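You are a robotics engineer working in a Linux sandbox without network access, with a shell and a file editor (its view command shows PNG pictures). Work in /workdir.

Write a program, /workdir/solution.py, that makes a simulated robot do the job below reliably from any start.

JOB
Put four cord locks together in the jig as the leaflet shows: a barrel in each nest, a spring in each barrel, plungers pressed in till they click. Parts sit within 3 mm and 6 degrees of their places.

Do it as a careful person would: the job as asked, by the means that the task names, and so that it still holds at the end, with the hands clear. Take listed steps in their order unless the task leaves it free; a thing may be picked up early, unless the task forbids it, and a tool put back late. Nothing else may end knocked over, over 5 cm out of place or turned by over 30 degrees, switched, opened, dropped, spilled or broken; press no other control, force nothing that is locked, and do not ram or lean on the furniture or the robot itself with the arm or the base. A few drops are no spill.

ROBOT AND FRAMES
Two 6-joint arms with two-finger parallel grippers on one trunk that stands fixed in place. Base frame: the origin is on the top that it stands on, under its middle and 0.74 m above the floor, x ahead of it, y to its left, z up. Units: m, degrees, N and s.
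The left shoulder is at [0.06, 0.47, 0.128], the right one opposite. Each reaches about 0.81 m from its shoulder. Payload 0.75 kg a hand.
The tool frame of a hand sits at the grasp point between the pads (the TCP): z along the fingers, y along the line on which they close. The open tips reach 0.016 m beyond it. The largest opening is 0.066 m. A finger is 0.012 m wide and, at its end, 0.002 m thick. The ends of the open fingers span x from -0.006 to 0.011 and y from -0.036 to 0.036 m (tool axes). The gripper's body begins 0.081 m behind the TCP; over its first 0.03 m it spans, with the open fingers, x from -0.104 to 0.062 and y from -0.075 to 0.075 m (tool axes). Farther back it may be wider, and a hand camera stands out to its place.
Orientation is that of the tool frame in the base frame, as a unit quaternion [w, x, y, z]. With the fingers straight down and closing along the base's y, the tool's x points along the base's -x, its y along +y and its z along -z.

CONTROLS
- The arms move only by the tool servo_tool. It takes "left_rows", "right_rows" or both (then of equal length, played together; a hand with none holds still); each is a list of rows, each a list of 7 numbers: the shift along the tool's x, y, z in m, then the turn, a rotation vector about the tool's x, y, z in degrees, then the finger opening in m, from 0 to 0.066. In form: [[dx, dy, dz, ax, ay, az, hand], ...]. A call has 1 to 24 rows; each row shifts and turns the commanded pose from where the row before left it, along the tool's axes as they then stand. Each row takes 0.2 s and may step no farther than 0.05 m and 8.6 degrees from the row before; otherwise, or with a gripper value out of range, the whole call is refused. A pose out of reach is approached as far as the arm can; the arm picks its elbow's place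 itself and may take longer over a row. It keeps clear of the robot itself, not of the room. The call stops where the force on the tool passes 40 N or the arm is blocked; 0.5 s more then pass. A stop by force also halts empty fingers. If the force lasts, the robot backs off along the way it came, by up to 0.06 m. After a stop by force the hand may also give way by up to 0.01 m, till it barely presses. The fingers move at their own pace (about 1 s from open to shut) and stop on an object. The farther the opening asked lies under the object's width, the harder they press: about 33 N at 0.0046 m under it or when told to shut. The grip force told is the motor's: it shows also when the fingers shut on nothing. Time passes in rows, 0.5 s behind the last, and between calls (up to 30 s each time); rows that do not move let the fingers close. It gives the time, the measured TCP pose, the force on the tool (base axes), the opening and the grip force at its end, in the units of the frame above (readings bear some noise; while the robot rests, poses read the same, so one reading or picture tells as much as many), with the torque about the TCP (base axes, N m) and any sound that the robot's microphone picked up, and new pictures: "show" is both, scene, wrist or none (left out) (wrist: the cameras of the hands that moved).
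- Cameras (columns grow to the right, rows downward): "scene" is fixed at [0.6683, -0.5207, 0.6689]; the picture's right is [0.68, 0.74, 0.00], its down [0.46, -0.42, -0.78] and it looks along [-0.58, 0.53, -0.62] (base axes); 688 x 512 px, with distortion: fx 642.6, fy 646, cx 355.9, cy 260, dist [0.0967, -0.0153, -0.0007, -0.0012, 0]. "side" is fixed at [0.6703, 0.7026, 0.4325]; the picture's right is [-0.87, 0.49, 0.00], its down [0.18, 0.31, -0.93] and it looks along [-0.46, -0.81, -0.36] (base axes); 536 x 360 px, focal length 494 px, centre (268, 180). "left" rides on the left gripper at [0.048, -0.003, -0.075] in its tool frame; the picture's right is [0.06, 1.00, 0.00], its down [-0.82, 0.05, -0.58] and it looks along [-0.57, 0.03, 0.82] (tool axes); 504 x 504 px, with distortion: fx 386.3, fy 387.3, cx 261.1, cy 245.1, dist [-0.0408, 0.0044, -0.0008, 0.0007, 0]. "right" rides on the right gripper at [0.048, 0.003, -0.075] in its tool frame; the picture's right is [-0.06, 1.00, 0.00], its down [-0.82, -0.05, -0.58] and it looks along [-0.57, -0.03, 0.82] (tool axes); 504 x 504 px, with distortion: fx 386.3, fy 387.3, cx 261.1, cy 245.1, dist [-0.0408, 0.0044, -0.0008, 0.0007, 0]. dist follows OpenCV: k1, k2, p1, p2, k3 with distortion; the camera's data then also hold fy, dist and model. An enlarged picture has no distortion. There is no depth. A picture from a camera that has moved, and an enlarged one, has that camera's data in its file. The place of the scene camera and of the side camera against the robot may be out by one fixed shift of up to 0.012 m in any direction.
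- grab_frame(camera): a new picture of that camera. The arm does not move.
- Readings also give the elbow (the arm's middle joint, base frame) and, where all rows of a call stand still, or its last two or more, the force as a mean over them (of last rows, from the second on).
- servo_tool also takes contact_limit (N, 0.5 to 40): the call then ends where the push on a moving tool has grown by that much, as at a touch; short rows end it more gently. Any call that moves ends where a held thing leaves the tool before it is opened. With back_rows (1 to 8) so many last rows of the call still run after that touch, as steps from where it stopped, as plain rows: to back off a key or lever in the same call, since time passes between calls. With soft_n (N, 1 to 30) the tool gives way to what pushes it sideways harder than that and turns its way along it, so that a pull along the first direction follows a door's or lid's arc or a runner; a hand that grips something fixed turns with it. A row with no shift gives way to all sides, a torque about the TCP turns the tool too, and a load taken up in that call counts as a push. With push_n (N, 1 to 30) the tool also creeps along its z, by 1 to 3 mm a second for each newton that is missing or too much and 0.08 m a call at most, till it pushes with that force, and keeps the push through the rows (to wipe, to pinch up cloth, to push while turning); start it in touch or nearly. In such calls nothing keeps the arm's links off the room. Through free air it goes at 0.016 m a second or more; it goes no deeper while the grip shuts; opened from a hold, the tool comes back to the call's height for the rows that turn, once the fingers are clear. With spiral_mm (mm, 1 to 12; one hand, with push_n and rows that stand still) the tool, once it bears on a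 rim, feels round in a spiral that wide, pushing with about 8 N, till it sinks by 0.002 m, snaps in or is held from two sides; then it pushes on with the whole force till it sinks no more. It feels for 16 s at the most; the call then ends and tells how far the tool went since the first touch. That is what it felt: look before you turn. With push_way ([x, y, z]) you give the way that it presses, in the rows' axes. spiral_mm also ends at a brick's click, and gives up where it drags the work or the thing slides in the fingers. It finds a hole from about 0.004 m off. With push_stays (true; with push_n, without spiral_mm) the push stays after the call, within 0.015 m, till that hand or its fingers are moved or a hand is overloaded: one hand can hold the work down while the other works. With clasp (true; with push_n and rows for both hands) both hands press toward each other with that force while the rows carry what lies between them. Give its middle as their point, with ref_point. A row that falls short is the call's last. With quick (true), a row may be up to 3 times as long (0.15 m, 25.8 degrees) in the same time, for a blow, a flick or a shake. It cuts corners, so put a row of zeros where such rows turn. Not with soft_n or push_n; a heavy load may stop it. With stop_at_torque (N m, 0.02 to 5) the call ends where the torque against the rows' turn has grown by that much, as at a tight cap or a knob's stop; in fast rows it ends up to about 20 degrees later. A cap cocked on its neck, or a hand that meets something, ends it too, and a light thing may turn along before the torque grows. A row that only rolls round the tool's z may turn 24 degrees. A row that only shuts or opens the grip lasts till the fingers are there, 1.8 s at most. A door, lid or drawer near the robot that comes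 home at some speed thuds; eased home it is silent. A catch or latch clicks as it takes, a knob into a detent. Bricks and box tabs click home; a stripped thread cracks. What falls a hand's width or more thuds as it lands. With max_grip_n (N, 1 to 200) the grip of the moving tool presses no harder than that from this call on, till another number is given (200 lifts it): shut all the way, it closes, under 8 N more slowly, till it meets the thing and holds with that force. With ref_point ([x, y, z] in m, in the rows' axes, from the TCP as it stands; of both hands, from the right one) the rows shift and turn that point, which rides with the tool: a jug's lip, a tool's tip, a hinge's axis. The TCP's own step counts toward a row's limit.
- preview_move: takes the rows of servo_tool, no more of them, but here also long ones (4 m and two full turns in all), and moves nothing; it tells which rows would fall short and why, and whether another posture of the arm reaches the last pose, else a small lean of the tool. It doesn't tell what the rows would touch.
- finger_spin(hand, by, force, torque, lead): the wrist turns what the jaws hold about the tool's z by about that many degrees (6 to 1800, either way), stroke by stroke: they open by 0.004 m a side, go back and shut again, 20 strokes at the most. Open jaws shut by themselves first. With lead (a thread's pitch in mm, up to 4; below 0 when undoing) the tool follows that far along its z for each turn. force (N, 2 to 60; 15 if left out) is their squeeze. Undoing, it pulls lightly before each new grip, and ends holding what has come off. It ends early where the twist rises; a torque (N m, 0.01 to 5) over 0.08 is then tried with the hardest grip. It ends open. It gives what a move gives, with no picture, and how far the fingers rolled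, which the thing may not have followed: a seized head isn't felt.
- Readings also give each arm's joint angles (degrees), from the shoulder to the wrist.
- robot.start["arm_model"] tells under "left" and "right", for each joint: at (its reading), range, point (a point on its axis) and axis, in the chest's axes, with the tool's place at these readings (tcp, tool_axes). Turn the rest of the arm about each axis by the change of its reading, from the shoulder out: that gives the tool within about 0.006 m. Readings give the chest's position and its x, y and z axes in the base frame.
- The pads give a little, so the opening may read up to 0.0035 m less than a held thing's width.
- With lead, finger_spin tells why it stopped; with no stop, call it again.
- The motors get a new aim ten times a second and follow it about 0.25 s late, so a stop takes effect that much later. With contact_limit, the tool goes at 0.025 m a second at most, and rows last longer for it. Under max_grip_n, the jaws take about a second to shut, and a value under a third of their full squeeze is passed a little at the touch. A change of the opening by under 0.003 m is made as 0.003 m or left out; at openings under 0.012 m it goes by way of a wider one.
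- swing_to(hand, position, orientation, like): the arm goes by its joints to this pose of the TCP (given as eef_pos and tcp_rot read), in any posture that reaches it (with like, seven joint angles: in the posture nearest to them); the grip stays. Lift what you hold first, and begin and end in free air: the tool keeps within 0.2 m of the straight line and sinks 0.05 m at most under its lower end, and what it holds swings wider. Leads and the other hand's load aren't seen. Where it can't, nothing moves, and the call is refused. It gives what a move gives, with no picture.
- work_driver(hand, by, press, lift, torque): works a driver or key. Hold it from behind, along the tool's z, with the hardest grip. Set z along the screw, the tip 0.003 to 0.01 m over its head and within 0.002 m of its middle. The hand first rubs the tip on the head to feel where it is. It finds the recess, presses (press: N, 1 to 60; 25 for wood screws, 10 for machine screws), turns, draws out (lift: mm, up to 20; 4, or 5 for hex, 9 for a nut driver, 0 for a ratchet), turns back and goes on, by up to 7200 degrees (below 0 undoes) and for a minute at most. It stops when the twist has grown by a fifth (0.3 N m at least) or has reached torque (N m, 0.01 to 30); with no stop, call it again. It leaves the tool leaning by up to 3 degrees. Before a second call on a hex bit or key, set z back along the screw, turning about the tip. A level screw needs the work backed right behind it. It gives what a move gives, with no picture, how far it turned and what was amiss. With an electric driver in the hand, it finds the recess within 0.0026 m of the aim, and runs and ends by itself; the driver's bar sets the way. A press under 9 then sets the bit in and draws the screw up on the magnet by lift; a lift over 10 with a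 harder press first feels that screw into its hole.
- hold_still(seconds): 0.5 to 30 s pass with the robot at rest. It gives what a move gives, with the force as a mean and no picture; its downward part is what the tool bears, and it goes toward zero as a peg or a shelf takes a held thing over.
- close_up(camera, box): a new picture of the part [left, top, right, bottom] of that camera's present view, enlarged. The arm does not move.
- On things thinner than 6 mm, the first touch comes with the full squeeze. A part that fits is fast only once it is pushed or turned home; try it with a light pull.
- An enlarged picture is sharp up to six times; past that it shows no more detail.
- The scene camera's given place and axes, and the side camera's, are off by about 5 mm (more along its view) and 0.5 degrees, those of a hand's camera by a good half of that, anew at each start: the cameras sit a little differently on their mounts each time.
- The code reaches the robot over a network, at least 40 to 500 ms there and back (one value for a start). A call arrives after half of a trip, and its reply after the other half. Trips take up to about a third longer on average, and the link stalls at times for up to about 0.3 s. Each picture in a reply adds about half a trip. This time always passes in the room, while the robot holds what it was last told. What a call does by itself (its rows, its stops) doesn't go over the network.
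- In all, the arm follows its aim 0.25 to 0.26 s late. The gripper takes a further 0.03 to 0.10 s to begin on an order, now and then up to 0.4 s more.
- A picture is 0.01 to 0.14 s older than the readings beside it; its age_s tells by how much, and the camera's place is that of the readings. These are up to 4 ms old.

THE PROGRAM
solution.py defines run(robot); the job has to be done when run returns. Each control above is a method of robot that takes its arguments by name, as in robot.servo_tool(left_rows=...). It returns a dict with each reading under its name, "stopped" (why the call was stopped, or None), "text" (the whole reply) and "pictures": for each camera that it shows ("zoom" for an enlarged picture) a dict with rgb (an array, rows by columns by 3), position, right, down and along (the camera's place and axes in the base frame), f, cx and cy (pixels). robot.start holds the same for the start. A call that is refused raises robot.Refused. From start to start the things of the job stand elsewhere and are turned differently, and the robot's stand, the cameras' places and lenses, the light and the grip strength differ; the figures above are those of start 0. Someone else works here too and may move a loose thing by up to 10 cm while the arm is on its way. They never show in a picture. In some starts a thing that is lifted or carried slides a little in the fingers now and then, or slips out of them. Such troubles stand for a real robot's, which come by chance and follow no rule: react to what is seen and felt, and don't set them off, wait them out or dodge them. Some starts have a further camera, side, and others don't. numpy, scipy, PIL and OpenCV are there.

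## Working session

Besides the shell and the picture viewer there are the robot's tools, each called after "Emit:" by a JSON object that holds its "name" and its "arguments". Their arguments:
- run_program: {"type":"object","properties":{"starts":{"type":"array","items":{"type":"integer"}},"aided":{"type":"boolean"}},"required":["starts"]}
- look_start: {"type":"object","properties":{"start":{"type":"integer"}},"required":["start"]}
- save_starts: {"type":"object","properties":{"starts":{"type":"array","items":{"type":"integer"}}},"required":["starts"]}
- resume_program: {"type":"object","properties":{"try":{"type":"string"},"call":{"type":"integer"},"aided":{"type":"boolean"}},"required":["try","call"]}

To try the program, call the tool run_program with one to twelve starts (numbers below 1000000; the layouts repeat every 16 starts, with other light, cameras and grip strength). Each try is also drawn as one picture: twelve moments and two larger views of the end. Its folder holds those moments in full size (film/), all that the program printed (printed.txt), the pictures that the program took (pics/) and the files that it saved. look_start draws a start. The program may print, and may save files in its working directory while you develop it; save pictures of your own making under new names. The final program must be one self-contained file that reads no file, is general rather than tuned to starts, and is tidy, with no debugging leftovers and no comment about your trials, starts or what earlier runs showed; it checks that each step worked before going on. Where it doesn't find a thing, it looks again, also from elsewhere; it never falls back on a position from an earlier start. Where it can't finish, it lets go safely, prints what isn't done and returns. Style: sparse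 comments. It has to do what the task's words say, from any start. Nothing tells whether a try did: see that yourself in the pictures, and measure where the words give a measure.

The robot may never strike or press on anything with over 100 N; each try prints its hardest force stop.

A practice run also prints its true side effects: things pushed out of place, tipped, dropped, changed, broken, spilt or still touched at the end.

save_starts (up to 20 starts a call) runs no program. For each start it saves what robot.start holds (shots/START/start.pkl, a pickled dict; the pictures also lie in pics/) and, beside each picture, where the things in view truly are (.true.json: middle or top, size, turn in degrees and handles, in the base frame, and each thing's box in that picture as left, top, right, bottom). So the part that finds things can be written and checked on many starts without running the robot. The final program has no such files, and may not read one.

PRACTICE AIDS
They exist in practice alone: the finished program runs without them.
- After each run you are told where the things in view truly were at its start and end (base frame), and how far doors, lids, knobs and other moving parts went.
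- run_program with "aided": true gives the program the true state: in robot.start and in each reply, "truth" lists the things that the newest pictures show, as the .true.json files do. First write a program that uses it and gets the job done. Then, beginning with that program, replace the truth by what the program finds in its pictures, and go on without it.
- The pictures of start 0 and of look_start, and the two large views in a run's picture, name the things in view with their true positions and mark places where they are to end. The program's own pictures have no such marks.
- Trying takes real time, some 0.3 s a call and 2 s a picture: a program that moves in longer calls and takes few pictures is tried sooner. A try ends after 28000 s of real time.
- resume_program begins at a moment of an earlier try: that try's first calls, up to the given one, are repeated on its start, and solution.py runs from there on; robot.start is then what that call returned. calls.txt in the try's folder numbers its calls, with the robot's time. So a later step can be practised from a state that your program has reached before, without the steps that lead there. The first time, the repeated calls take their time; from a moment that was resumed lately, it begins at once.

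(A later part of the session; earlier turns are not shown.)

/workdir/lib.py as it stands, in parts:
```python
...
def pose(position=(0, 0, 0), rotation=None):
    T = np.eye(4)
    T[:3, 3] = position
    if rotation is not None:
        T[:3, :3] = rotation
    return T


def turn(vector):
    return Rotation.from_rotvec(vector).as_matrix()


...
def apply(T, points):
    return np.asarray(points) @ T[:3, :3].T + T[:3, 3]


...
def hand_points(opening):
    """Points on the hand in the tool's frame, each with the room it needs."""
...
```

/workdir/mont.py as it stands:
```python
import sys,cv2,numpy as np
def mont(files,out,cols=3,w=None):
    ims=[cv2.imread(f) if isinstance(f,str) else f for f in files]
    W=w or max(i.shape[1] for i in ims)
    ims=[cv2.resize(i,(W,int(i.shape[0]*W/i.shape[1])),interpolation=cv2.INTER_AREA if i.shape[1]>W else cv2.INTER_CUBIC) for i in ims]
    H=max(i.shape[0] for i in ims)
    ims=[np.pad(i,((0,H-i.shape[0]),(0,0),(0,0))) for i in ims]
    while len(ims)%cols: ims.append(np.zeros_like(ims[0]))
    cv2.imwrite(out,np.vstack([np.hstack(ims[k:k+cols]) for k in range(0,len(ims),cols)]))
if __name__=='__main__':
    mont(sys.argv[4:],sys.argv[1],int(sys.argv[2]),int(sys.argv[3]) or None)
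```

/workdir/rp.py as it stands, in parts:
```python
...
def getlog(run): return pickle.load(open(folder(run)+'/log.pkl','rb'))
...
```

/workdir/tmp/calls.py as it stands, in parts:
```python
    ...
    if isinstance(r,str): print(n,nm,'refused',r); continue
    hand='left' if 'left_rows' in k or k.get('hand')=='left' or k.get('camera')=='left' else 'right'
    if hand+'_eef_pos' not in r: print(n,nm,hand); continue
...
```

```bash
cd /workdir && cat src/a_geom.py src/b_shape.py src/d_kin.py src/g_parts.py
```

```text
"""Assembles four cord locks in the jig: barrels, then springs, then plungers.

The arms' readings are only roughly right, so every grasp and every insertion is steered by
the hand camera: shape models are fitted to the edges in its picture, which gives the part and
its target in one frame.
"""
import copy
import functools
import itertools
import re

import cv2
import numpy as np
from scipy import ndimage
from scipy.spatial.transform import Rotation

MM = 0.001
DEG = np.pi / 180
UP = np.array([0.0, 0.0, 1.0])
DOWN = np.diag([-1.0, 1.0, -1.0])
WIDE = 0.066


# ---------------------------------------------------------------- poses

def pose(position=(0, 0, 0), rotation=None):
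    T = np.eye(4)
    T[:3, 3] = position
    if rotation is not None:
        T[:3, :3] = rotation
    return T


def turn(vector):
    return Rotation.from_rotvec(vector).as_matrix()


def about(axis, angle):
    c, s, zero = np.cos(angle), np.sin(angle), np.zeros_like(angle, float)
    rows = [[c, zero, s], [zero, zero + 1, zero], [-s, zero, c]] if axis == 'y' else \
        [[c, -s, zero], [s, c, zero], [zero, zero, zero + 1]]
    return np.moveaxis(np.array(rows), (0, 1), (-2, -1))


def rotvec(R):
    return Rotation.from_matrix(R[:3, :3]).as_rotvec()


def upright(x, y, z=0.0, yaw=0.0):
    return pose((x, y, z), turn(UP * yaw))


def inv(T):
    return pose(-T[:3, :3].T @ T[:3, 3], T[:3, :3].T)


def apply(T, points):
    return np.asarray(points) @ T[:3, :3].T + T[:3, 3]


def carried(poses, points):
    return points[..., :3] @ np.swapaxes(poses[:, :3, :3], 1, 2) + poses[:, None, :3, 3]


def twist(T):
    return np.r_[T[:3, 3], rotvec(T)]


def untwist(v):
    return pose(v[:3], turn(v[3:]))


def shifted(T, shift):
    T = T.copy()
    T[..., :3, 3] += shift
    return T


def between(A, B, share):
    return pose(A[:3, 3] + share * (B[:3, 3] - A[:3, 3]), A[:3, :3] @ turn(share * rotvec(inv(A) @ B)))


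def yaw_of(T):
    return np.arctan2(T[1, 0] - T[0, 1], T[0, 0] + T[1, 1])


def lean_of(T):
    return np.arccos(np.clip(T[2, 2], -1, 1))


def tilt_of(tools):
    return np.arccos(np.clip(-tools[..., 2, 2], -1, 1))


def spread_of(shift, angle):
    return np.r_[np.broadcast_to(shift, 3) * MM, np.broadcast_to(angle, 3) * DEG]


def norm(v):
    return np.linalg.norm(v, axis=-1)


def unit(v):
    return v / np.maximum(norm(v), 1e-12)[..., None]


# ---------------------------------------------------------------- shapes

class Shape:
    """A skin over rounded rectangles (half x, half y, corner radius, z; mm), listed from the outside in.
    A cord hole (half y, z, radius) shows as a circle on both long sides."""

    def __init__(self, rings, steps=3, creases=(), hole=None):
        rings = np.array(rings, float) * MM
        quarter = np.repeat(np.arange(4), steps + 1)
        angle = (quarter + np.tile(np.linspace(0, 1, steps + 1), 4)) * np.pi / 2
        side = np.array([(1, 1), (-1, 1), (-1, -1), (1, -1)])[quarter]
        grid = np.array([np.c_[side * (hx - r + 1e-6, hy - r + 1e-6) + r * np.c_[np.cos(angle), np.sin(angle)],
                               np.full(len(angle), z)] for hx, hy, r, z in rings])
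        ahead = np.roll(grid, -1, axis=1)
        quads = np.stack([grid[:-1], ahead[:-1], ahead[1:], grid[1:]], axis=2)
        normals = unit(np.cross(quads[:, :, 2] - quads[:, :, 0], quads[:, :, 3] - quads[:, :, 1]))
        closed = np.concatenate([np.broadcast_to(-UP, normals[:1].shape), normals,
                                 np.broadcast_to(UP, normals[:1].shape)])
        crease = np.zeros(grid.shape[:2], bool)
        crease[list(creases)] = True
        self.vertices = grid.reshape(-1, 3)
        self.quads, self.normals = quads.reshape(-1, 4, 3), normals.reshape(-1, 3)
        self.start = np.concatenate([grid, grid[:-1]]).reshape(-1, 3)
        self.end = np.concatenate([ahead, grid[1:]]).reshape(-1, 3)
        self.faces = np.stack([np.concatenate([closed[:-1], np.roll(normals, 1, axis=1)]).reshape(-1, 3),
                               np.concatenate([closed[1:], normals]).reshape(-1, 3)], axis=1)
        self.crease = np.r_[crease.ravel(), np.zeros(len(self.normals), bool)]
        for sign in (1, -1) if hole else ():
            circle = (about('y', np.arange(12) * np.pi / 6) @ UP * hole[2] + (0, sign * hole[0], hole[1])) * MM
            self.start, self.end = np.r_[self.start, circle], np.r_[self.end, np.roll(circle, 1, axis=0)]
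            self.faces = np.r_[self.faces, np.tile((0, sign, 0), (12, 2, 1))]
            self.crease = np.r_[self.crease, np.ones(12, bool)]
        hx, hy, _, z = rings[-1]
        self.quads = np.concatenate([self.quads, [[(hx, hy, z), (-hx, hy, z), (-hx, -hy, z), (hx, -hy, z)]]])
        self.normals = np.concatenate([self.normals, [UP]])

    def edges(self, eye):
        """Indices of the outlines and creases that face the eye."""
        facing = np.einsum('nkj,nj->nk', self.faces, eye - self.start) > 0
        outline = facing[:, 0] != facing[:, 1]
        return np.flatnonzero(outline | (self.crease & facing.all(1)))

    def hides(self, points, eye):
        front = np.einsum('nj,nj->n', self.normals, eye - self.quads[:, 0]) > 0
        quads, normals = self.quads[front], self.normals[front]
        rays = unit(eye - points)
        reach = (np.einsum('nj,nj->n', normals, quads[:, 0]) - points @ normals.T) / (rays @ normals.T + 1e-12)
        hit = reach > 0.3 * MM
        for k in range(4):
            inward = np.cross(normals, quads[:, (k + 1) % 4] - quads[:, k])
            hit &= points @ inward.T + reach * (rays @ inward.T) >= np.einsum('nj,nj->n', inward, quads[:, k])
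        return hit.any(1)


class Wire:
    """Bare lines that are always in sight."""

    def __init__(self, lines):
        self.start, self.end, self.vertices = lines[:, 0], lines[:, 1], lines.reshape(-1, 3)

    def edges(self, eye):
        return np.arange(len(self.start))

    def hides(self, points, eye):
        return np.zeros(len(points), bool)


def finger_lines(opening):
    """Outer ridge, tip and inner ridge of each finger in the tool's frame."""
    lines = np.array([[(8.5, 2.5, 15.5), (14.7, 14.3, -14)], [(8.5, 0, 15.5), (-1.2, 0, 15.5)],
                      [(-1.2, 0, 15.5), (-15.2, 3.8, -24)]]) * MM + (0, opening / 2, 0)
    return np.r_[lines, lines * (1, -1, 1)]


def hand_points(opening):
    """Points on the hand in the tool's frame, each with the room it needs."""
    half = opening / 2 / MM
    finger = [(x, half + y, z, room) for z, xs, ys, room in
              ((15.5, (-1, 8.5), (0, 2.5), 1), (0, (-7, 12), (1.5, 9), 3), (-14, (-12, 15), (3, 14.5), 4),
               (-40, (-21, 20), (5, 25), 7), (-66, (-30, 27), (5, 40), 9)) for x in xs for y in ys]
    rail = [(x, y, z, 10) for x in (-35, 0, 35) for y in (25, max(55, half + 42)) for z in (-81, -120)]
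    bracket = [(x, y, z, 10) for x, z in ((-70, -81), (-104, -88), (-104, -120), (-80, -150), (62, -72), (62, -100))
               for y in (0, 24)]
    wrist = [(x, y, z, 10) for x, y in ((-38, 0), (-27, 27), (0, 38), (27, 27), (38, 0)) for z in (-160, -205)]
    points = np.array(finger + rail + bracket + wrist) * MM
    return np.r_[points, points * (1, -1, 1, 1)]


class Kind:
    """A sort of part. In mm: the half sizes of its head and its foot, its height, how high up the fingers take it,
    and above the jig's plate the rim that it enters, its foot when it is let go and its foot at the end.
    `bar` is the score from which a patch of a picture counts as one; `lie` is its lean when it has fallen over."""

    def __init__(self, name, shape, head, foot, height, hold, rim, release, seat, bar, lie=90):
        self.name, self.shape, self.bar, self.head, self.foot = name, shape, bar, np.array(head) * MM, np.array(foot) * MM
        self.height, self.hold, self.rim, self.release, self.seat = np.array([height, hold, rim, release, seat]) * MM
        self.round = head[0] == head[1]
        self.middle = UP * self.height / 2
        self.corners = np.array([(x * half[0], y * half[1], z, MM) for half, z in ((self.foot, 0), (self.head, self.height))
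                                 for x in (-1, 1) for y in (-1, 1)])
        tipped = [(0, 0, 0), (lie, 0, 0)] + ([] if self.round else [(0, lie, 0), (180, 0, 0)])
        self.rests = []
        for R in turn(np.array(tipped) * DEG):
            self.rests.append(pose(-R @ self.middle - UP * ((shape.vertices - self.middle) @ R[2]).min(), R))


BARREL = Kind('barrel', Shape([(11.4, 9.9, 2.8, 0), (12, 10.5, 3.4, 0.6), (12, 10.5, 3.4, 31.4), (11.4, 9.9, 2.8, 32),
                               (9.85, 8.25, 2.5, 32), (8.75, 7.15, 1.4, 30.9), (8.75, 7.15, 1.4, 14)],
                              creases=(2, 5), hole=(10.5, 24.75, 4.05)),
              head=(12, 10.5), foot=(12, 10.5), height=32, hold=22, rim=11.6, release=0.5, seat=0, bar=1.48)
SPRING = Kind('spring', Shape([(5.8, 5.8, 5.8, 0.7), (6.3, 6.3, 6.3, 1.2), (6.3, 6.3, 6.3, 14.8), (5.8, 5.8, 5.8, 15.3),
                               (5.3, 5.3, 5.3, 14.8), (5.3, 5.3, 5.3, 1.2)], steps=5, creases=(5,)),
              head=(6.3, 6.3), foot=(6.3, 6.3), height=16, hold=13.5, rim=32, release=23.5, seat=3, bar=1.6)
PLUNGER = Kind('plunger', Shape([(7.8, 6.1, 1.4, 0), (8.4, 6.7, 2, 0.6), (8.4, 6.7, 2, 20), (10.5, 9, 3, 20),
                                 (10.5, 9, 3, 26.5), (9, 7.5, 1.5, 28)], creases=(4, 5), hole=(6.7, 9.75, 4)),
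               head=(10.5, 9), foot=(8.4, 6.7), height=28, hold=24, rim=32, release=21.5, seat=19, bar=1.5, lie=84)
KINDS = BARREL, SPRING, PLUNGER
NEST = Shape([(17.5, 16, 2.5, 0), (17.5, 16, 2.5, 11.6), (13.85, 12.35, 1, 11.6), (12.35, 10.85, 0.2, 10.1),
              (12.35, 10.85, 0.2, 0)], creases=(1, 3))
PAD = np.array([3, 0, 13]) * MM
PITCH, PLATE, PLATE_HALF, NEST_DEPTH = 56 * MM, 10 * MM, np.array([132, 30]) * MM, 11.6 * MM
NESTS = [upright((k - 1.5) * PITCH, 0) for k in range(4)]


# ---------------------------------------------------------------- kinematics

class Chain:
    """Joints: heading, upper arm's lean, elbow, forearm roll, wrist pitch, wrist roll."""

    def __init__(self, model, chest):
        points = np.array(model['point'], float)
        self.shoulder = points[1] + chest
        self.upper, self.fore = norm(points[3] - points[1]), norm(points[5] - points[3])
        self.hand = norm(np.array(model['tcp']) - points[5])

    def forward(self, q):
        """The tool's pose for one set of joints or for many."""
        q = np.asarray(q).T
        R = about('z', q[0]) @ about('y', q[1])
        elbow = self.shoulder + R[..., 2] * self.upper
        R = R @ about('y', q[2])
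        wrist = elbow + R[..., 2] * self.fore
        R = R @ about('z', q[3]) @ about('y', q[4]) @ about('z', q[5])
        T = np.zeros(R.shape[:-2] + (4, 4))
        T[..., :3, :3], T[..., :3, 3], T[..., 3, 3] = R, wrist + R[..., 2] * self.hand, 1
        return T

    def inverse(self, T):
        """Joints for one pose or for many; one that is out of reach gives a stretched elbow."""
        x, y, z = (T[..., :3, 3] - T[..., :3, 2] * self.hand - self.shoulder).T
        out = np.hypot(x, y)
        bend = np.arccos(np.clip((out ** 2 + z ** 2 - self.upper ** 2 - self.fore ** 2)
                                 / (2 * self.upper * self.fore), -1, 1))
        lean = np.arctan2(out, z) - np.arctan2(self.fore * np.sin(bend), self.upper + self.fore * np.cos(bend))
        heading = np.arctan2(y, x)
        R = np.swapaxes(about('z', heading) @ about('y', lean + bend), -1, -2) @ T[..., :3, :3]
        return np.array([heading, lean, bend, np.arctan2(R[..., 1, 2], R[..., 0, 2]),
                         np.arccos(np.clip(R[..., 2, 2], -1, 1)), np.arctan2(R[..., 2, 1], -R[..., 2, 0])]).T


# ---------------------------------------------------------------- loose parts

def dip(image, length):
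    """How much darker each pixel is than what lies to both sides of it, in two directions at least."""
    half, dips = int(length / 2), []
    for angle in np.arange(6) * np.pi / 6:
        x, y = round(half * np.cos(angle)), round(half * np.sin(angle))
        line = cv2.line(np.zeros((2 * half + 1,) * 2, np.uint8), (half - x, half - y), (half + x, half + y), 1)
        dips.append(cv2.morphologyEx(image, cv2.MORPH_BLACKHAT, line | line[::-1, ::-1]))
    return np.sort(dips, axis=0)[-2]


def spot_parts(view, table, cell=1.5):
    """Dark or orange patches of the parts' widths in the picture as seen from straight above."""
    steps = np.arange(-330, 330, cell) * MM
    cells = np.stack(np.meshgrid(view.pose[0, 3] + steps, view.pose[1, 3] + steps, 0.012, indexing='ij'), -1)[:, :, 0]
    points = apply(inv(view.pose), cells.reshape(-1, 3))
    pixels = view.project(points)
    seen = view.sees(pixels) & (points[:, 2] > 0) & (norm(points) < min(0.46, 2.2 * view.pose[2, 3]))
    seen = seen.reshape(cells.shape[:2])
    red, green, blue = np.moveaxis(sample(view.tone, pixels.reshape(*seen.shape, 2)), 2, 0)
    light = np.where(seen, green, 0).astype(np.float32)
    narrow, wide = (dip(light, size / cell) * seen for size in (24, 50))
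    orange = np.clip(np.minimum(red - green, red - blue - 0.15), 0, 0.4) * seen
    bare = sample(table.astype(np.float32), pixels.reshape(*seen.shape, 2)) * seen
    on_top = cv2.blur(bare, (35, 35)) > 0.25 * cv2.blur(seen.astype(np.float32), (35, 35))
    for kind, image, blur, least in ((PLUNGER, orange, 6, 0.12), (BARREL, wide, 8, 0.22), (SPRING, narrow, 4, 0.13)):
        image = cv2.GaussianBlur(image, (0, 0), blur / cell)
        peaks = (image == cv2.dilate(image, disc(3.5 * blur / cell))) & (image > least) & seen & on_top
        for spot in cells[peaks][np.argsort(-image[peaks])]:
            yield kind, spot


def silhouette(view, shape, T):
    mask = np.zeros(view.blind.shape, np.uint8)
    if T[2, 3] > 0.03:
        cv2.fillConvexPoly(mask, cv2.convexHull(np.int32(view.project(apply(T, shape.vertices)) + 0.5)), 1)
    return mask


def stands_out(view, table, kind, T):
    """How far the picture shows the part's colour inside its outline and something else, best the top, around it."""
    body, size = silhouette(view, kind.shape, T), view.f[0] * MM / max(T[2, 3], 0.05)
    inside = (cv2.erode(body, disc(2 * size + 2)) > 0) & (view.blind == 0)
    around = (cv2.dilate(body, disc(9 * size + 4)) > cv2.dilate(body, disc(3 * size + 2))) & (view.blind == 0)
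    if inside.sum() < 20 or around.sum() < 20:
        return 0
    red, green, blue = np.moveaxis(view.tone, 2, 0)
    if kind is PLUNGER:
        alike = red - green > min(np.median((red - green)[around]) + 0.1, 0.12)
    else:
        alike = (green < (np.percentile(green[around], 60) + np.percentile(green[inside], 35)) / 2) & (red - green < 0.15)
    return alike[inside].mean() - alike[around].mean() + 0.4 * (table[around].mean() - table[inside].mean())


class Part:
    """A loose part, from how far it was seen and how surely."""

    def __init__(self, kind, T, distance, score=0):
        self.kind, self.T, self.distance, self.score, self.sightings = kind, T, distance, score, 1
        self.middle, self.standing = apply(T, kind.middle), T[2, 2] > 0.9

    def post(self):
        corners = apply(self.T, self.kind.shape.vertices)
        return (*self.middle[:2], norm(corners[:, :2] - self.middle[:2]).max(), corners[:, 2].max())


def fit_part(view, kind, spot, floor, rests):
    """The best fit of a part that rests near a spot in one of the given ways."""
    fits = []
    for rest in rests:
        level = abs(rest[2, 2]) > 0.5
        yaws = [0] if kind.round and level else np.arange(0, 180 if level or kind.round else 360, 20) * DEG
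        height = floor + apply(rest, kind.middle)[2]
        eye = view.pose[:3, 3]
        x, y, _ = eye + (spot - eye) * (height - eye[2]) / (spot[2] - eye[2])
        group, spread = [(kind.shape, rest)], spread_of((12, 12, 2.5), (1, 1, 15) if level else (3, 3, 15))
        best = search(view, group, [inv(view.pose) @ upright(x, y, floor, yaw) for yaw in yaws], spread,
                      radius=min(int(view.f[0] * 0.45 * kind.height / norm(spot - eye)), 40))
        if best is None:
            continue
        rivals = [best]
        if level and not kind.round:
            seen = view.pose @ best.T
            across = upright(*seen[:2, 3], floor, yaw_of(seen) + np.pi / 2)
            rivals.append(Fit(view, group, inv(view.pose) @ across, spread))
        for fit in rivals:
            fit.T = fit.T @ rest
        fits += rivals
    return max(fits, key=lambda fit: fit.evidence() + 0.4 * ((view.pose @ fit.T)[2, 2] > 0.9), default=None)


def find_parts(view, table, jig, taken, known, thorough):
    """The loose parts in a picture, but for what lies within the mask. A thorough search includes fallen ones."""
    taken, parts = taken.copy(), []
    spots = list(spot_parts(view, table)) + [(part.kind, part.middle) for part in known]
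    for kind, spot in sorted(spots, key=lambda entry: (PLUNGER, BARREL, SPRING).index(entry[0])):
        ahead = apply(inv(view.pose), [spot])
        pixel = np.round(view.project(ahead)).astype(int)
        floor = PLATE * (np.abs(apply(inv(jig), spot)[:2]) < PLATE_HALF).all()
        if ahead[0, 2] < 0.05 or norm(ahead[0]) > 0.47 or not view.sees(pixel)[0] or taken[pixel[0, 1], pixel[0, 0]] \
                or (floor and not thorough):
            continue
        fit = fit_part(view, kind, spot, floor, kind.rests if thorough else kind.rests[:1])
        if thorough and fit and fit.support > 0.42:
            fit = fit_part(view, kind, apply(view.pose @ fit.T, kind.middle), floor, kind.rests)
        if not fit or fit.support < 0.42:
            continue
        score = fit.support + stands_out(view, table, kind, fit.T) + 0.3 * np.clip(fit.evidence() - 2.5, 0, 1) - kind.bar
        part = Part(kind, view.pose @ fit.T, norm(fit.T[:3, 3]), score)
        shown = view.sees(view.project(apply(fit.T, kind.shape.vertices)), 8).mean()
        if score > 0 and (shown > 0.7 if part.standing else shown == 1 and part.distance < 0.38):
            parts.append(part)
            taken |= cv2.dilate(silhouette(view, kind.shape, fit.T), disc(5))
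    return parts
```

```bash
cd /workdir && cat src/c_view.py rp.py rec.py build.sh tmp/t.py tmp/fs.py
```

```text
# ---------------------------------------------------------------- pictures

class View:
    """One picture with its lens and the camera's pose."""
    BORDER = 60

    def __init__(self, picture):
        self.rgb = np.asarray(picture['rgb'], np.uint8)
        self.pose = pose(picture['position'], Rotation.from_matrix(
            np.array([picture['right'], picture['down'], picture['along']]).T).as_matrix())
        self.f = np.array([picture['f'], picture.get('fy', picture['f'])], float)
        self.centre = np.array([picture['cx'], picture['cy']], float) - 0.5
        self.dist = np.array(picture.get('dist', np.zeros(5)), float)
        self.size = np.array(self.rgb.shape[1::-1])
        self.tone = cv2.GaussianBlur(np.log(self.rgb.astype(np.float32) + 20), (0, 0), 0.6)
        self.blind = np.zeros(self.rgb.shape[:2], np.uint8)

    def ridges(self):
        """For eight directions, where the picture has an edge across that direction."""
        dx, dy = (cv2.Sobel(self.tone, cv2.CV_32F, *order, scale=1.4 / 8) for order in ((1, 0), (0, 1)))
        maps = []
        for angle in np.arange(8) * np.pi / 8:
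            slope = (dx * np.float32(np.cos(angle)) + dy * np.float32(np.sin(angle))) ** 2
            slope = slope[..., 0] + slope[..., 1] + slope[..., 2]
            clear = slope / (slope + 0.08 ** 2) * (self.blind == 0)
            maps.append(np.pad(cv2.GaussianBlur(clear, (0, 0), 1.2) - cv2.GaussianBlur(clear, (0, 0), 5), self.BORDER))
        return maps

    def table(self):
        """The pixels that surely show the bare green top, and those that do so with its glare and deep shade."""
        tone = cv2.GaussianBlur(self.tone, (0, 0), 1.2)
        red, green, blue = np.moveaxis(tone, 2, 0)
        tint, greenish = green - (red + blue) / 2, (green > red - 0.03) & (green >= blue) & (self.blind == 0)
        likely = greenish & (tint > 0.08)
        if likely.mean() < 0.02:
            return likely & False, likely & False
        sure = likely & (tint > 0.5 * np.median(tint[likely])) & (green > np.median(green[likely]) - 0.7)
        smooth = greenish & ((tint > 0.015) | (self.rgb[..., 1] > 245)) \
            & (norm(np.concatenate(np.gradient(tone, axis=(0, 1)), axis=2)) < 0.043)
        count, patches = cv2.connectedComponents(cv2.morphologyEx(smooth.astype(np.uint8), cv2.MORPH_OPEN, disc(7)))
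        joined = np.bincount(patches[sure], minlength=count) > 0.15 * np.bincount(patches.ravel(), minlength=count)
        return sure, sure | (joined[patches] & (patches > 0))

    def slim(self):
        """A copy that keeps only what mapping needs."""
        view = copy.copy(self)
        view.table, view.rgb, view.tone, view.ridges = self.table, None, None, None
        return view

    def project(self, points):
        """Pixels of points given in the camera's frame."""
        x, y = np.clip(points[:, :2] / np.maximum(points[:, 2:], 1e-4), -1.6, 1.6).T
        k1, k2, p1, p2, k3 = self.dist
        r2 = x * x + y * y
        gain = 1 + r2 * (k1 + r2 * (k2 + r2 * k3))
        return np.c_[x * gain + 2 * p1 * x * y + p2 * (r2 + 2 * x * x),
                     y * gain + 2 * p2 * x * y + p1 * (r2 + 2 * y * y)] * self.f + self.centre

    def rays(self, pixels):
        matrix = np.array([[self.f[0], 0, self.centre[0]], [0, self.f[1], self.centre[1]], [0, 0, 1]])
        flat = cv2.undistortPoints(np.array(pixels, float).reshape(-1, 1, 2), matrix, self.dist)[:, 0]
        return np.c_[flat, np.ones(len(flat))]

    def on_plane(self, pixels, height):
        rays = self.rays(pixels) @ self.pose[:3, :3].T
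        return self.pose[:3, 3] + rays * (height - self.pose[2, 3]) / np.minimum(rays[:, 2:], -0.05)

    def mask_fingers(self, tool, opening):
        self.blind = np.zeros_like(self.blind)
        for outer, tip, inner in self.project(apply(tool, finger_lines(opening).reshape(-1, 3))).reshape(2, 3, 2, 2):
            ends = [line[0] + 1000 * unit(line[1] - line[0]) for line in (inner, outer)]
            cv2.fillPoly(self.blind, [np.array([outer[0], *tip, *ends], np.int32)], 1)
        self.blind = cv2.dilate(self.blind, np.ones((7, 7), np.uint8))
        for stale in ('ridges', 'table'):
            self.__dict__.pop(stale, None)

    def sees(self, pixels, margin=3):
        inside = ((pixels >= margin) & (pixels <= self.size - 1 - margin)).all(1)
        col, row = np.clip(np.round(pixels).astype(int), 0, self.size - 1).T
        return inside & (self.blind[row, col] == 0)


def sample(image, pixels):
    pixels = pixels.astype(np.float32)
    return cv2.remap(image, pixels[..., 0], pixels[..., 1], cv2.INTER_LINEAR, borderMode=cv2.BORDER_REPLICATE)


def disc(diameter):
    return cv2.getStructuringElement(cv2.MORPH_ELLIPSE, (int(diameter) | 1,) * 2)


class Outline:
    """Points on the visible edges of a rigid group [(shape, place in the group)] standing at T in the camera."""

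    def __init__(self, view, group, T, others=(), spacing=4.0):
        points, along, edge = [], [], []
        for number, (shape, place) in enumerate(group):
            ids = shape.edges(inv(T @ place)[:3, 3])
            start, end = apply(place, shape.start[ids]), apply(place, shape.end[ids])
            length = norm(view.project(apply(T, end)) - view.project(apply(T, start)))
            count = np.minimum(np.round(length / spacing + 0.2), 60).astype(int)
            which = np.repeat(np.arange(len(ids)), count)
            share = (np.arange(len(which)) - np.repeat(np.cumsum(count) - count, count) + 0.5) / count[which]
            points.append(start[which] + share[:, None] * (end - start)[which])
            along.append(unit(end - start)[which])
            edge.append(ids[which] + 10000 * number)
        points, along, edge = np.concatenate(points), np.concatenate(along), np.concatenate(edge)
        seen = apply(T, points)
        keep = view.sees(view.project(seen)) & (seen[:, 2] > 0.02)
        for shape, at in [(shape, T @ place) for shape, place in group] + list(others):
            pixels, cover = view.project(seen), view.project(apply(at, shape.vertices))
            near = keep & ((pixels >= cover.min(0) - 1) & (pixels <= cover.max(0) + 1)).all(1)
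            if near.any():
                keep[near] = ~shape.hides(apply(inv(at), seen[near]), inv(at)[:3, 3])
        self.view, self.points, self.along, self.edge = view, points[keep], along[keep], edge[keep]

    def pixels(self, T):
        return self.view.project(apply(T, self.points))

    def normals(self, T):
        step = unit(self.view.project(apply(T, self.points + self.along * 1e-4)) - self.pixels(T))
        return np.c_[step[:, 1], -step[:, 0]]

    def slopes(self, T, offsets):
        """Contrast across each point at the given offsets, averaged with its neighbours on the same edge."""
        pixels, normals = self.pixels(T), self.normals(T)
        spots = pixels[:, None] + offsets[None, :, None] * normals[:, None]
        slope = sample(self.view.tone, spots + 0.7 * normals[:, None]) - \
            sample(self.view.tone, spots - 0.7 * normals[:, None])
        total, count = slope.copy(), np.ones(len(slope))
        for k in (-2, -1, 1, 2):
            same = np.roll(self.edge, k) == self.edge
            total[same] += np.roll(slope, k, axis=0)[same]
            count += same
        return norm(total) / count[:, None]

    def jacobian(self, T):
        pixels, normals = self.pixels(T), self.normals(T)
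        return np.stack([np.einsum('nj,nj->n', self.pixels(T @ untwist(step)) - pixels, normals)
                         for step in np.eye(6) * 1e-5], axis=1) / 1e-5

    def misses(self, T, reach):
        """For each point the offset to the likeliest edge in the picture, and how clear that edge is."""
        offsets = np.arange(-reach - 1, reach + 1.01, 0.5)
        slope = self.slopes(T, offsets)
        inner = slope[:, 1:-1]
        peak = (inner >= slope[:, :-2]) & (inner > slope[:, 2:])
        worth = peak * inner / (inner + 0.15) * np.exp(-0.5 * (offsets[1:-1] / (0.6 * reach)) ** 2)
        best = worth.argmax(1) + 1
        low, mid, high = (slope[np.arange(len(slope)), best + k] for k in (-1, 0, 1))
        miss = offsets[best] + 0.25 * np.clip((high - low) / np.maximum(2 * mid - low - high, 1e-6), -2, 2)
        return miss, (worth.max(1) > 0) * mid ** 2 / (mid ** 2 + 0.06 ** 2)


class Fit:
    """Moves a group from T until its edges lie on the picture's. `spread` tells how far T may be off."""

    def __init__(self, view, group, T, spread, others=(), reaches=(8, 6, 4, 3, 2, 2), prior=None):
        prior = T if prior is None else prior
        stiffness = np.diag(np.asarray(spread, float) ** -2)
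        self.T, self.support, self.count, self.cov = T, 0.0, 0, np.linalg.inv(stiffness)
        for reach in reaches:
            outline = Outline(view, group, T, others)
            if len(outline.points) < 12:
                return
            miss, clear = outline.misses(T, reach)
            J, off, step = outline.jacobian(T), twist(inv(prior) @ T), np.zeros(6)
            for width in np.linspace(0.6, 0.25, 5) * reach:
                weight = clear / (1 + ((miss - J @ step) / width) ** 2) ** 2 / (0.6 * reach) ** 2
                normal = J.T @ (J * weight[:, None]) + stiffness
                step = np.linalg.solve(normal, J.T @ (weight * miss) - stiffness @ off)
            T = T @ untwist(step)
        self.T, self.count, self.cov = T, len(miss), np.linalg.inv(normal)
        self.support = float(np.mean(clear * np.exp(-0.5 * ((miss - J @ step) / 0.7) ** 2)))

    def evidence(self):
        return (self.support - 0.35) * np.sqrt(self.count)


def search(view, group, seeds, spread, others=(), radius=20, keep=3, prior=None):
    """Slides each seed's outline over the picture, fits from the best few places and returns the best fit."""
    found, width = [], 2 * radius + 1
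    for T in seeds:
        outline = Outline(view, group, T, others)
        if len(outline.points) < 12:
            continue
        normals = outline.normals(T)
        ways = np.round(np.arctan2(normals[:, 1], normals[:, 0]) / (np.pi / 8)).astype(int) % 8
        corners = np.round(outline.pixels(T)).astype(int) + View.BORDER - radius
        score = sum(view.ridges[way][row:row + width, col:col + width] for way, (col, row) in zip(ways, corners))
        depth = apply(T, outline.points)[:, 2].mean()
        for row, col in np.argwhere((score == ndimage.maximum_filter(score, 7)) & (score >= 0.6 * score.max())):
            shift = np.r_[(np.array([col, row]) - radius) / view.f * depth, 0]
            found.append((score[row, col] / (len(ways) + 10), shifted(T, shift), T if prior is None else prior))
    found.sort(key=lambda entry: -entry[0])
    fits = [Fit(view, group, start, spread, others, prior=centre) for _, start, centre in found[:keep]]
    return max(fits, key=Fit.evidence, default=None)
"""replay: ns,robot=load(run[,src]); then hook and ns['run'](robot)"""
import pickle,cv2,numpy as np,sys,glob,types,time
from mont import mont
np.set_printoptions(precision=2,suppress=True,linewidth=220)
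class Refused(Exception): pass
class End(BaseException): pass
def unpack(r):
    r=dict(r); r['pictures']={k:{a:(cv2.imdecode(b,1) if a=='rgb' else b) for a,b in p.items()} for k,p in r.get('pictures',{}).items()}; return r
def folder(run): return sorted(glob.glob(f'/workdir/runs/{run}*'),key=len)[0]
def getlog(run): return pickle.load(open(folder(run)+'/log.pkl','rb'))
class Replay:
    Refused=Refused
    def __init__(s,log,strict=True): s.log=log; s.n=0; s.start=unpack(log[0][2]); s.last=s.start; s.strict=strict; s.truth=things(s.start)
    def __getattr__(s,name):
        def call(**k):
            s.n+=1
            if s.n>=len(s.log): raise End('log ends')
            n,kk,r=s.log[s.n]
            if n!=name: raise End(f'diverged at {s.n}: {name} vs {n}')
            if isinstance(r,str): raise Refused(r)
            s.last=unpack(r); return s.last
        return call
def things(r):
    t=r.get('truth',[]); return t['things'] if isinstance(t,dict) else t
def load(run,src=None):
    text=open(src or folder(run)+'/solution.py').read().split('# ---------------------------------------------------------------- dev recorder')[0]
    m=types.ModuleType('sol'); exec(compile(text,src or folder(run)+'/solution.py','exec'),m.__dict__)
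    return m,Replay(getlog(run))
def hook(owner,name,after=None,before=None):
    f=getattr(owner,name)
    def g(*a,**k):
        if before: before(*a,**k)
        r=f(*a,**k)
        if after: after(r,*a,**k)
        return r
    setattr(owner,name,g)
def play(m,robot):
    try: m.run(robot)
    except (End,m.Trouble) as e: print("END",e)
def draw(m,view,items,scale=1,box=None,label='',gamma=0.8):
    im=cv2.resize((255*(view.rgb[...,::-1]/255.)**gamma).astype(np.uint8),None,fx=scale,fy=scale,interpolation=cv2.INTER_CUBIC)
    allp=[]
    for it in items:
        o=m.Outline(view,it[0],it[1],it[2] if len(it)>2 else (),spacing=3)
        px=o.pixels(it[1]); allp.append(px)
        for u,v in (px+0.5)*scale-0.5: cv2.circle(im,(int(u*16),int(v*16)),10,it[3] if len(it)>3 else (0,0,255),-1,cv2.LINE_AA,4)
    if box=='auto':
        p=np.concatenate(allp); c=(p.min(0)+p.max(0))/2; h=(p.max(0)-p.min(0)).max()/2+15
        box=[max(0,c[0]-h),max(0,c[1]-h),c[0]+h,c[1]+h]
    if box is not None: im=im[int(box[1]*scale):int(box[3]*scale),int(box[0]*scale):int(box[2]*scale)].copy()
    for k,l in enumerate(str(label).split('\n')):
        cv2.putText(im,l,(5,18+18*k),0,0.55,(0,0,0),3);cv2.putText(im,l,(5,18+18*k),0,0.55,(0,255,255),1)
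    return im
def scatter(x,y,bad,title='',size=420):
    im=np.full((size,size,3),255,np.uint8); x,y=np.array(x,float),np.array(y,float)
    u=30+(x-x.min())/np.ptp(x)*(size-45); v=size-25-(y-y.min())/np.ptp(y)*(size-50)
    for a,b,c in zip(u,v,bad): cv2.circle(im,(int(a),int(b)),2,(0,0,255) if c else (0,160,0),-1)
    cv2.putText(im,'%s x %.0f..%.0f y %.0f..%.0f'%(title,x.min(),x.max(),y.min(),y.max()),(5,14),0,0.45,(0,0,0)); return im


# ---------------------------------------------------------------- dev recorder (not in the final file)
import pickle, traceback
_run = run
class _Rec:
    def __init__(s, robot):
        s._r = robot; s.Refused = robot.Refused; s.start = robot.start; s.log = [('start', {}, s._strip(robot.start))]
    def _strip(s, r):
        r = dict(r); r['pictures'] = {k: {a: (cv2.imencode('.png', np.asarray(b))[1] if a == 'rgb' else b) for a, b in p.items()} for k, p in r.get('pictures', {}).items()}
        return r
    def __getattr__(s, name):
        def call(**k):
            try: r = getattr(s._r, name)(**k)
            except s.Refused as e:
                s.log.append((name, k, str(e))); raise
            s.log.append((name, k, s._strip(r))); return r
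        return call
def run(robot):
    r = _Rec(robot)
    try: _run(r)
    except Exception: print(traceback.format_exc()[-1500:])
    finally: pickle.dump(r.log, open('log.pkl', 'wb'))
#!/bin/bash
# ./build.sh        -> dev solution.py (with recorder and dev.py extras) and lib.py ; ./build.sh final -> clean solution.py
cat src/[a-z]_*.py > lib.py
if [ "$1" = final ]; then cp lib.py solution.py; else cat lib.py $1 rec.py > solution.py; fi
python3 -m py_compile solution.py && wc -l lib.py
from rp import *
import sys
import lib as m
from multiprocessing import Pool
m.note=lambda *a:None
L=pickle.load(open('tmp/layouts.pkl','rb'))
def setup(k):
    robot=Replay(getlog('011_start5')[:1]); job=m.Job(robot); B=k in (1,2,4,5,8,9,12)
    job.calibration.state[-3:]=(0.124,0.04,np.pi/2) if B else (0.126,0.01,np.pi/2); job.jig_known=True
    x,y=job.room.cells[...,0],job.room.cells[...,1]
    bare=((x>-0.1)&(x<0.45) if B else (x>-0.2)&(x<0.34))&(abs(y)<0.42)
    leaf=[t for t in L[k] if t['name']=='leaflet'] or [dict(centre=(0.38,0) if B else (-0.19,0),yaw=90)]
    p=m.apply(m.inv(m.upright(*leaf[0]['centre'][:2],0,leaf[0]['yaw']*m.DEG)),job.room.cells)
    job.room.mark(bare&~((abs(p[...,0])<0.21)&(abs(p[...,1])<0.097)))
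    K={'barrel':m.BARREL,'spring':m.SPRING,'plunger':m.PLUNGER}
    job.parts=[m.Part(K[t['name'].split()[-1]],m.upright(*t['centre'][:2],0,t['yaw']*m.DEG),0.2) for t in L[k] if t['name'].split()[-1] in K]
    return job
def one(k):
    job=setup(k); out=[]
    for kind in (m.BARREL,m.SPRING,m.PLUNGER):
        supply=np.mean([p.middle for p in job.parts if p.kind is kind],axis=0)
        for number in np.argsort([-m.norm((job.calibration.jig()@n)[:3,3]-supply) for n in m.NESTS]):
            number=int(number); ps=[p for p in job.parts if p.kind is kind]
            if not ps: continue
            plans=[job.plan(p,number,job.arms,0) for p in ps]; pl=min(plans,key=lambda p:p.cost)
            if not pl.arm: out.append('%s NONE %s'%(kind.name[0],[(p.middle[:2]*1000).round() for p in ps])); job.parts=[p for p in job.parts if p not in ps]; continue
            nc=job.to_nest(pl.arm,kind,pl.grasp[None],pl.width,number)[1].min()
            if pl.cost>4: out.append('%s%d%s(%d,%d) %.1f/%.1f t%d'%(kind.name[0],number,pl.arm.name[0],*pl.part.middle[:2]*1000,pl.cost-min(nc,8),nc,round(m.tilt_of(pl.grasp)/m.DEG)*np.sign((pl.part.T@pl.grasp)[2,0])))
            job.parts.remove(pl.part); job.filled[number].append(kind)
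    return k,out
if __name__=='__main__':
    for k,out in Pool(2).map(one,[int(a) for a in sys.argv[1:]] or range(16)): print(k,' | '.join(out))
from rp import *
import sys
log=getlog(sys.argv[1])
for n,(nm,k,r) in enumerate(log):
    t=r if isinstance(r,str) else r.get('text','')
    if 'fall short' in t or 'out of reach' in t or isinstance(r,str) or r.get('stopped'): print(n,nm,t[:420].replace('\n',' '))
```

```bash
cd /workdir && cat > tmp/side.py <<'EOF'
from rp import *
import sys,lib as m
from scipy.spatial.transform import Rotation
for run in sys.argv[1:]:
    log=getlog(run); best={}
    for n,(nm,k,r) in enumerate(log):
        if isinstance(r,str): continue
        for a,s in (('left',1),('right',-1)):
            if a+'_eef_pos' not in r: continue
            w,x,y,z=r[a+'_tcp_rot']; T=m.pose(r[a+'_eef_pos'],Rotation.from_quat([x,y,z,w]).as_matrix())
            p=m.hand_points(r[a+'_opening']); P=m.apply(T,p[:,:3]); i=np.argmax(s*P[:,1]+p[:,3])
            if r.get('stopped') and a+'_rows' in k: print(run,n,a,'STOP',r['stopped'][:40],'tcp',T[:3,3]*1000,'outer',P[i]*1000,p[i]*1000,'q',r[a+'_joint angles'],r[a+'_ft_force'])
            elif s*P[i,1]>best.get(a,(0,))[0]: best[a]=(round(s*P[i,1],3),n,(P[i]*1000).round())
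    print(run,best)
EOF
./py tmp/side.py 017_start16 017_start12 017_start6 017_start17 017_start21 017_start22 017_start27 017_start28; ls start0/pics shots | head -40
```

```text
017_start16 84 right STOP stopped in row 6 (right hand): the force tcp [ 376.6 -485.9  357.4] outer [ 402.57 -544.54  441.6 ] [-35.   -58.45 -81.    10.  ] q [-2.4, -6.0, 0.0, 71.5, -0.8, 109.9, -0.2] [11.5, -0.2, 12.2]
017_start16 87 right STOP stopped in row 6 (right hand): the force tcp [ 376.3 -482.1  360.5] outer [ 332.78 -541.89  477.  ] [  35.    -58.45 -120.     10.  ] q [-2.4, -6.1, 0.0, 71.0, 0.3, 110.1, -3.9] [2.1, 0.1, 1.3]
017_start16 90 right STOP stopped in row 5 (right hand): the force tcp [ 375.6 -480.2  361.1] outer [ 335.07 -543.42  476.87] [  35.    -58.45 -120.     10.  ] q [-2.7, -6.0, 0.0, 70.8, 1.4, 110.5, -6.5] [1.3, 0.8, 0.3]
017_start16 93 right STOP stopped in row 5 (right hand): the force tcp [ 374.4 -458.6  370.7] outer [ 332.07 -525.68  483.62] [  35.    -58.45 -120.     10.  ] q [0.2, -6.3, 0.0, 69.3, 3.1, 111.0, -3.4] [3.4, 7.0, 12.7]
017_start16 {'left': (np.float64(0.517), 29, array([327., 517., 407.])), 'right': (np.float64(0.544), 85, array([ 402., -544.,  441.]))}
017_start12 426 left STOP stopped in row 5 (left hand): the force  tcp [247.7 509.8 364.7] outer [249.65 579.85 481.91] [ -35.   55. -120.   10.] q [-19.4, -30.3, 0.0, 91.7, 7.7, 110.7, -3.8] [-7.5, 0.5, -12.3]
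017_start12 {'left': (np.float64(0.579), 427, array([250., 579., 482.])), 'right': (np.float64(0.545), 0, array([ 362., -545.,  325.]))}
017_start6 {'left': (np.float64(0.516), 3, array([397., 516., 397.])), 'right': (np.float64(0.518), 76, array([ 393., -518.,  439.]))}
017_start17 {'left': (np.float64(0.517), 45, array([387., 517., 444.])), 'right': (np.float64(0.518), 130, array([ 392., -518.,  408.]))}
017_start21 {'left': (np.float64(0.543), 0, array([345., 543., 354.])), 'right': (np.float64(0.62), 476, array([ 267., -620.,  598.]))}
017_start22 {'left': (np.float64(0.518), 29, array([395., 518., 442.])), 'right': (np.float64(0.519), 67, array([ 391., -519.,  440.]))}
017_start27 {'left': (np.float64(0.52), 406, array([391., 520., 409.])), 'right': (np.float64(0.515), 6, array([ 327., -515.,  397.]))}
017_start28 {'left': (np.float64(0.583), 1, array([421., 583., 400.])), 'right': (np.float64(0.545), 4, array([ 430., -545.,  399.]))}
shots:
0
1
10
11
12
13
14
15
2
3
4
5
6
7
8
9

start0/pics:
000_left.json
000_left.png
000_right.json
000_right.png
000_scene.json
000_scene.png
000_side.json
000_side.png
```

```bash
cd /workdir && cat > tmp/side2.py <<'EOF'
from rp import *
import sys,lib as m
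from scipy.spatial.transform import Rotation
run=sys.argv[1]; log=getlog(run)
for n in map(int,sys.argv[2:]):
    nm,k,r=log[n]; a='left' if 'left_rows' in k else 'right'; s=1 if a=='left' else -1
    prev=[x[2] for x in log[:n] if not isinstance(x[2],str) and a+'_eef_pos' in x[2]][-1]
    w,x,y,z=prev[a+'_tcp_rot']; T=m.pose(prev[a+'_eef_pos'],Rotation.from_quat([x,y,z,w]).as_matrix())
    print(n,r['text'][:330].replace('\n',' '))
    for i,row in enumerate(k[a+'_rows'][:12]):
        T=T@m.pose(row[:3],m.turn(np.array(row[3:6])*m.DEG)); p=m.hand_points(row[6]); P=m.apply(T,p[:,:3]); j=np.argmax(s*P[:,1])
        print('  ',i+1,(T[:3,3]*1000).round(),'outer',(P[j]*1000).round(),(p[j]*1000).round())
EOF
./py tmp/side2.py 017_start16 84 93; ./py tmp/side2.py 017_start12 426; python3 mont.py tmp/o.png 2 690 shots/0/pics/*scene.png shots/0/pics/*side.png shots/12/pics/*scene.png shots/12/pics/*side.png 2>&1 | tail -1
```

```text
84 time_s: 148.1 left_eef_pos: [0.3593, 0.4404, 0.3241] left_tcp_rot: [0.004, 0.024, 1.0, 0.008] left_ft_force: [3.6, -0.1, 4.4] left_wrist_torque: [0.06, 0.31, 0.03] left_opening: 0.0661 left_gripper_force: 0.2 left_joint angles: [6.3, -8.7, 0.0, 81.2, -1.0, 107.2, 3.2] left_elbow: [0.074, 0.4679, 0.4341] right_eef_pos: [0.3766, -
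   1 [ 358. -446.  323.] outer [ 326. -502.  406.] [ 35. -58. -81.  10.]
   2 [ 362. -452.  328.] outer [ 327. -508.  411.] [ 35. -58. -81.  10.]
   3 [ 368. -467.  342.] outer [ 399. -523.  426.] [-35. -58. -81.  10.]
   4 [ 375. -489.  361.] outer [ 399. -545.  448.] [-35. -58. -81.  10.]
   5 [ 379. -512.  381.] outer [ 396. -567.  469.] [-35. -58. -81.  10.]
   6 [ 380. -535.  400.] outer [ 390. -589.  491.] [-35. -58. -81.  10.]
   7 [ 378. -557.  420.] outer [ 381. -609.  512.] [-35. -58. -81.  10.]
   8 [ 373. -580.  440.] outer [ 370. -629.  533.] [-35. -58. -81.  10.]
   9 [ 365. -601.  459.] outer [ 357. -647.  538.] [-30. -56. -66.   9.]
   10 [ 370. -605.  470.] outer [ 360. -648.  551.] [-30. -56. -66.   9.]
   11 [ 389. -585.  466.] outer [ 382. -627.  548.] [-30. -56. -66.   9.]
   12 [ 406. -564.  467.] outer [ 336. -611.  532.] [ 35. -58. -81.  10.]
93 time_s: 158.4 left_eef_pos: [0.3591, 0.4402, 0.3235] left_tcp_rot: [0.003, 0.025, 1.0, 0.008] left_ft_force: [2.5, -0.2, 1.9] left_wrist_torque: [0.07, 0.15, 0.01] left_opening: 0.0661 left_gripper_force: 0.1 left_joint angles: [6.3, -8.7, 0.0, 81.3, -0.9, 107.1, 3.2] left_elbow: [0.073, 0.4691, 0.4338] right_eef_pos: [0.3744, -
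   1 [ 373. -479.  367.] outer [ 330. -543.  482.] [  35.  -58. -120.   10.]
   2 [ 373. -472.  372.] outer [ 330. -537.  486.] [  35.  -58. -120.   10.]
   3 [ 373. -455.  381.] outer [ 329. -523.  493.] [  35.  -58. -120.   10.]
   4 [ 371. -430.  396.] outer [ 325. -503.  504.] [  35.  -58. -120.   10.]
   5 [ 366. -406.  410.] outer [ 320. -484.  514.] [  35.  -58. -120.   10.]
   6 [ 359. -383.  424.] outer [ 313. -466.  524.] [  35.  -58. -120.   10.]
   7 [ 349. -360.  438.] outer [ 305. -449.  534.] [  35.  -58. -120.   10.]
   8 [ 338. -339.  452.] outer [ 294. -433.  544.] [  35.  -58. -120.   10.]
   9 [ 323. -319.  467.] outer [ 283. -419.  553.] [  35.  -58. -120.   10.]
   10 [ 307. -301.  480.] outer [ 270. -407.  562.] [  35.  -58. -120.   10.]
   11 [ 289. -285.  494.] outer [ 222. -401.  654.] [  27.  -27. -205.   10.]
   12 [ 270. -271.  508.] outer [ 206. -397.  661.] [  27.  -27. -205.   10.]
426 time_s: 609.0 left_eef_pos: [0.2477, 0.5098, 0.3647] left_tcp_rot: [0.081, -0.108, 0.99, -0.046] left_ft_force: [-7.5, 0.5, -12.3] left_wrist_torque: [-0.43, 0.28, 0.04] left_opening: 0.0 left_gripper_force: 0.0 left_joint angles: [-19.4, -30.3, 0.0, 91.7, 7.7, 110.7, -3.8] left_elbow: [-0.0339, 0.4371, 0.4171] right_eef_pos: [0
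   1 [273. 509. 377.] outer [262. 577. 494.] [ -35.   55. -120.   10.]
   2 [256. 519. 362.] outer [253. 588. 480.] [ -35.   55. -120.   10.]
   3 [239. 527. 348.] outer [243. 597. 465.] [ -35.   55. -120.   10.]
   4 [221. 532. 335.] outer [233. 605. 449.] [ -35.   55. -120.   10.]
   5 [234. 534. 339.] outer [247. 607. 453.] [ -35.   55. -120.   10.]
   6 [254. 530. 339.] outer [268. 601. 454.] [ -35.   55. -120.   10.]
   7 [272. 523. 338.] outer [288. 593. 454.] [ -35.   55. -120.   10.]
   8 [290. 513. 337.] outer [308. 583. 453.] [ -35.   55. -120.   10.]
   9 [307. 502. 335.] outer [327. 570. 452.] [ -35.   55. -120.   10.]
   10 [324. 488. 333.] outer [346. 556. 450.] [ -35.   55. -120.   10.]
   11 [341. 472. 330.] outer [364. 538. 447.] [ -35.   55. -120.   10.]
   12 [356. 454. 327.] outer [381. 519. 444.] [ -35.   55. -120.   10.]
```

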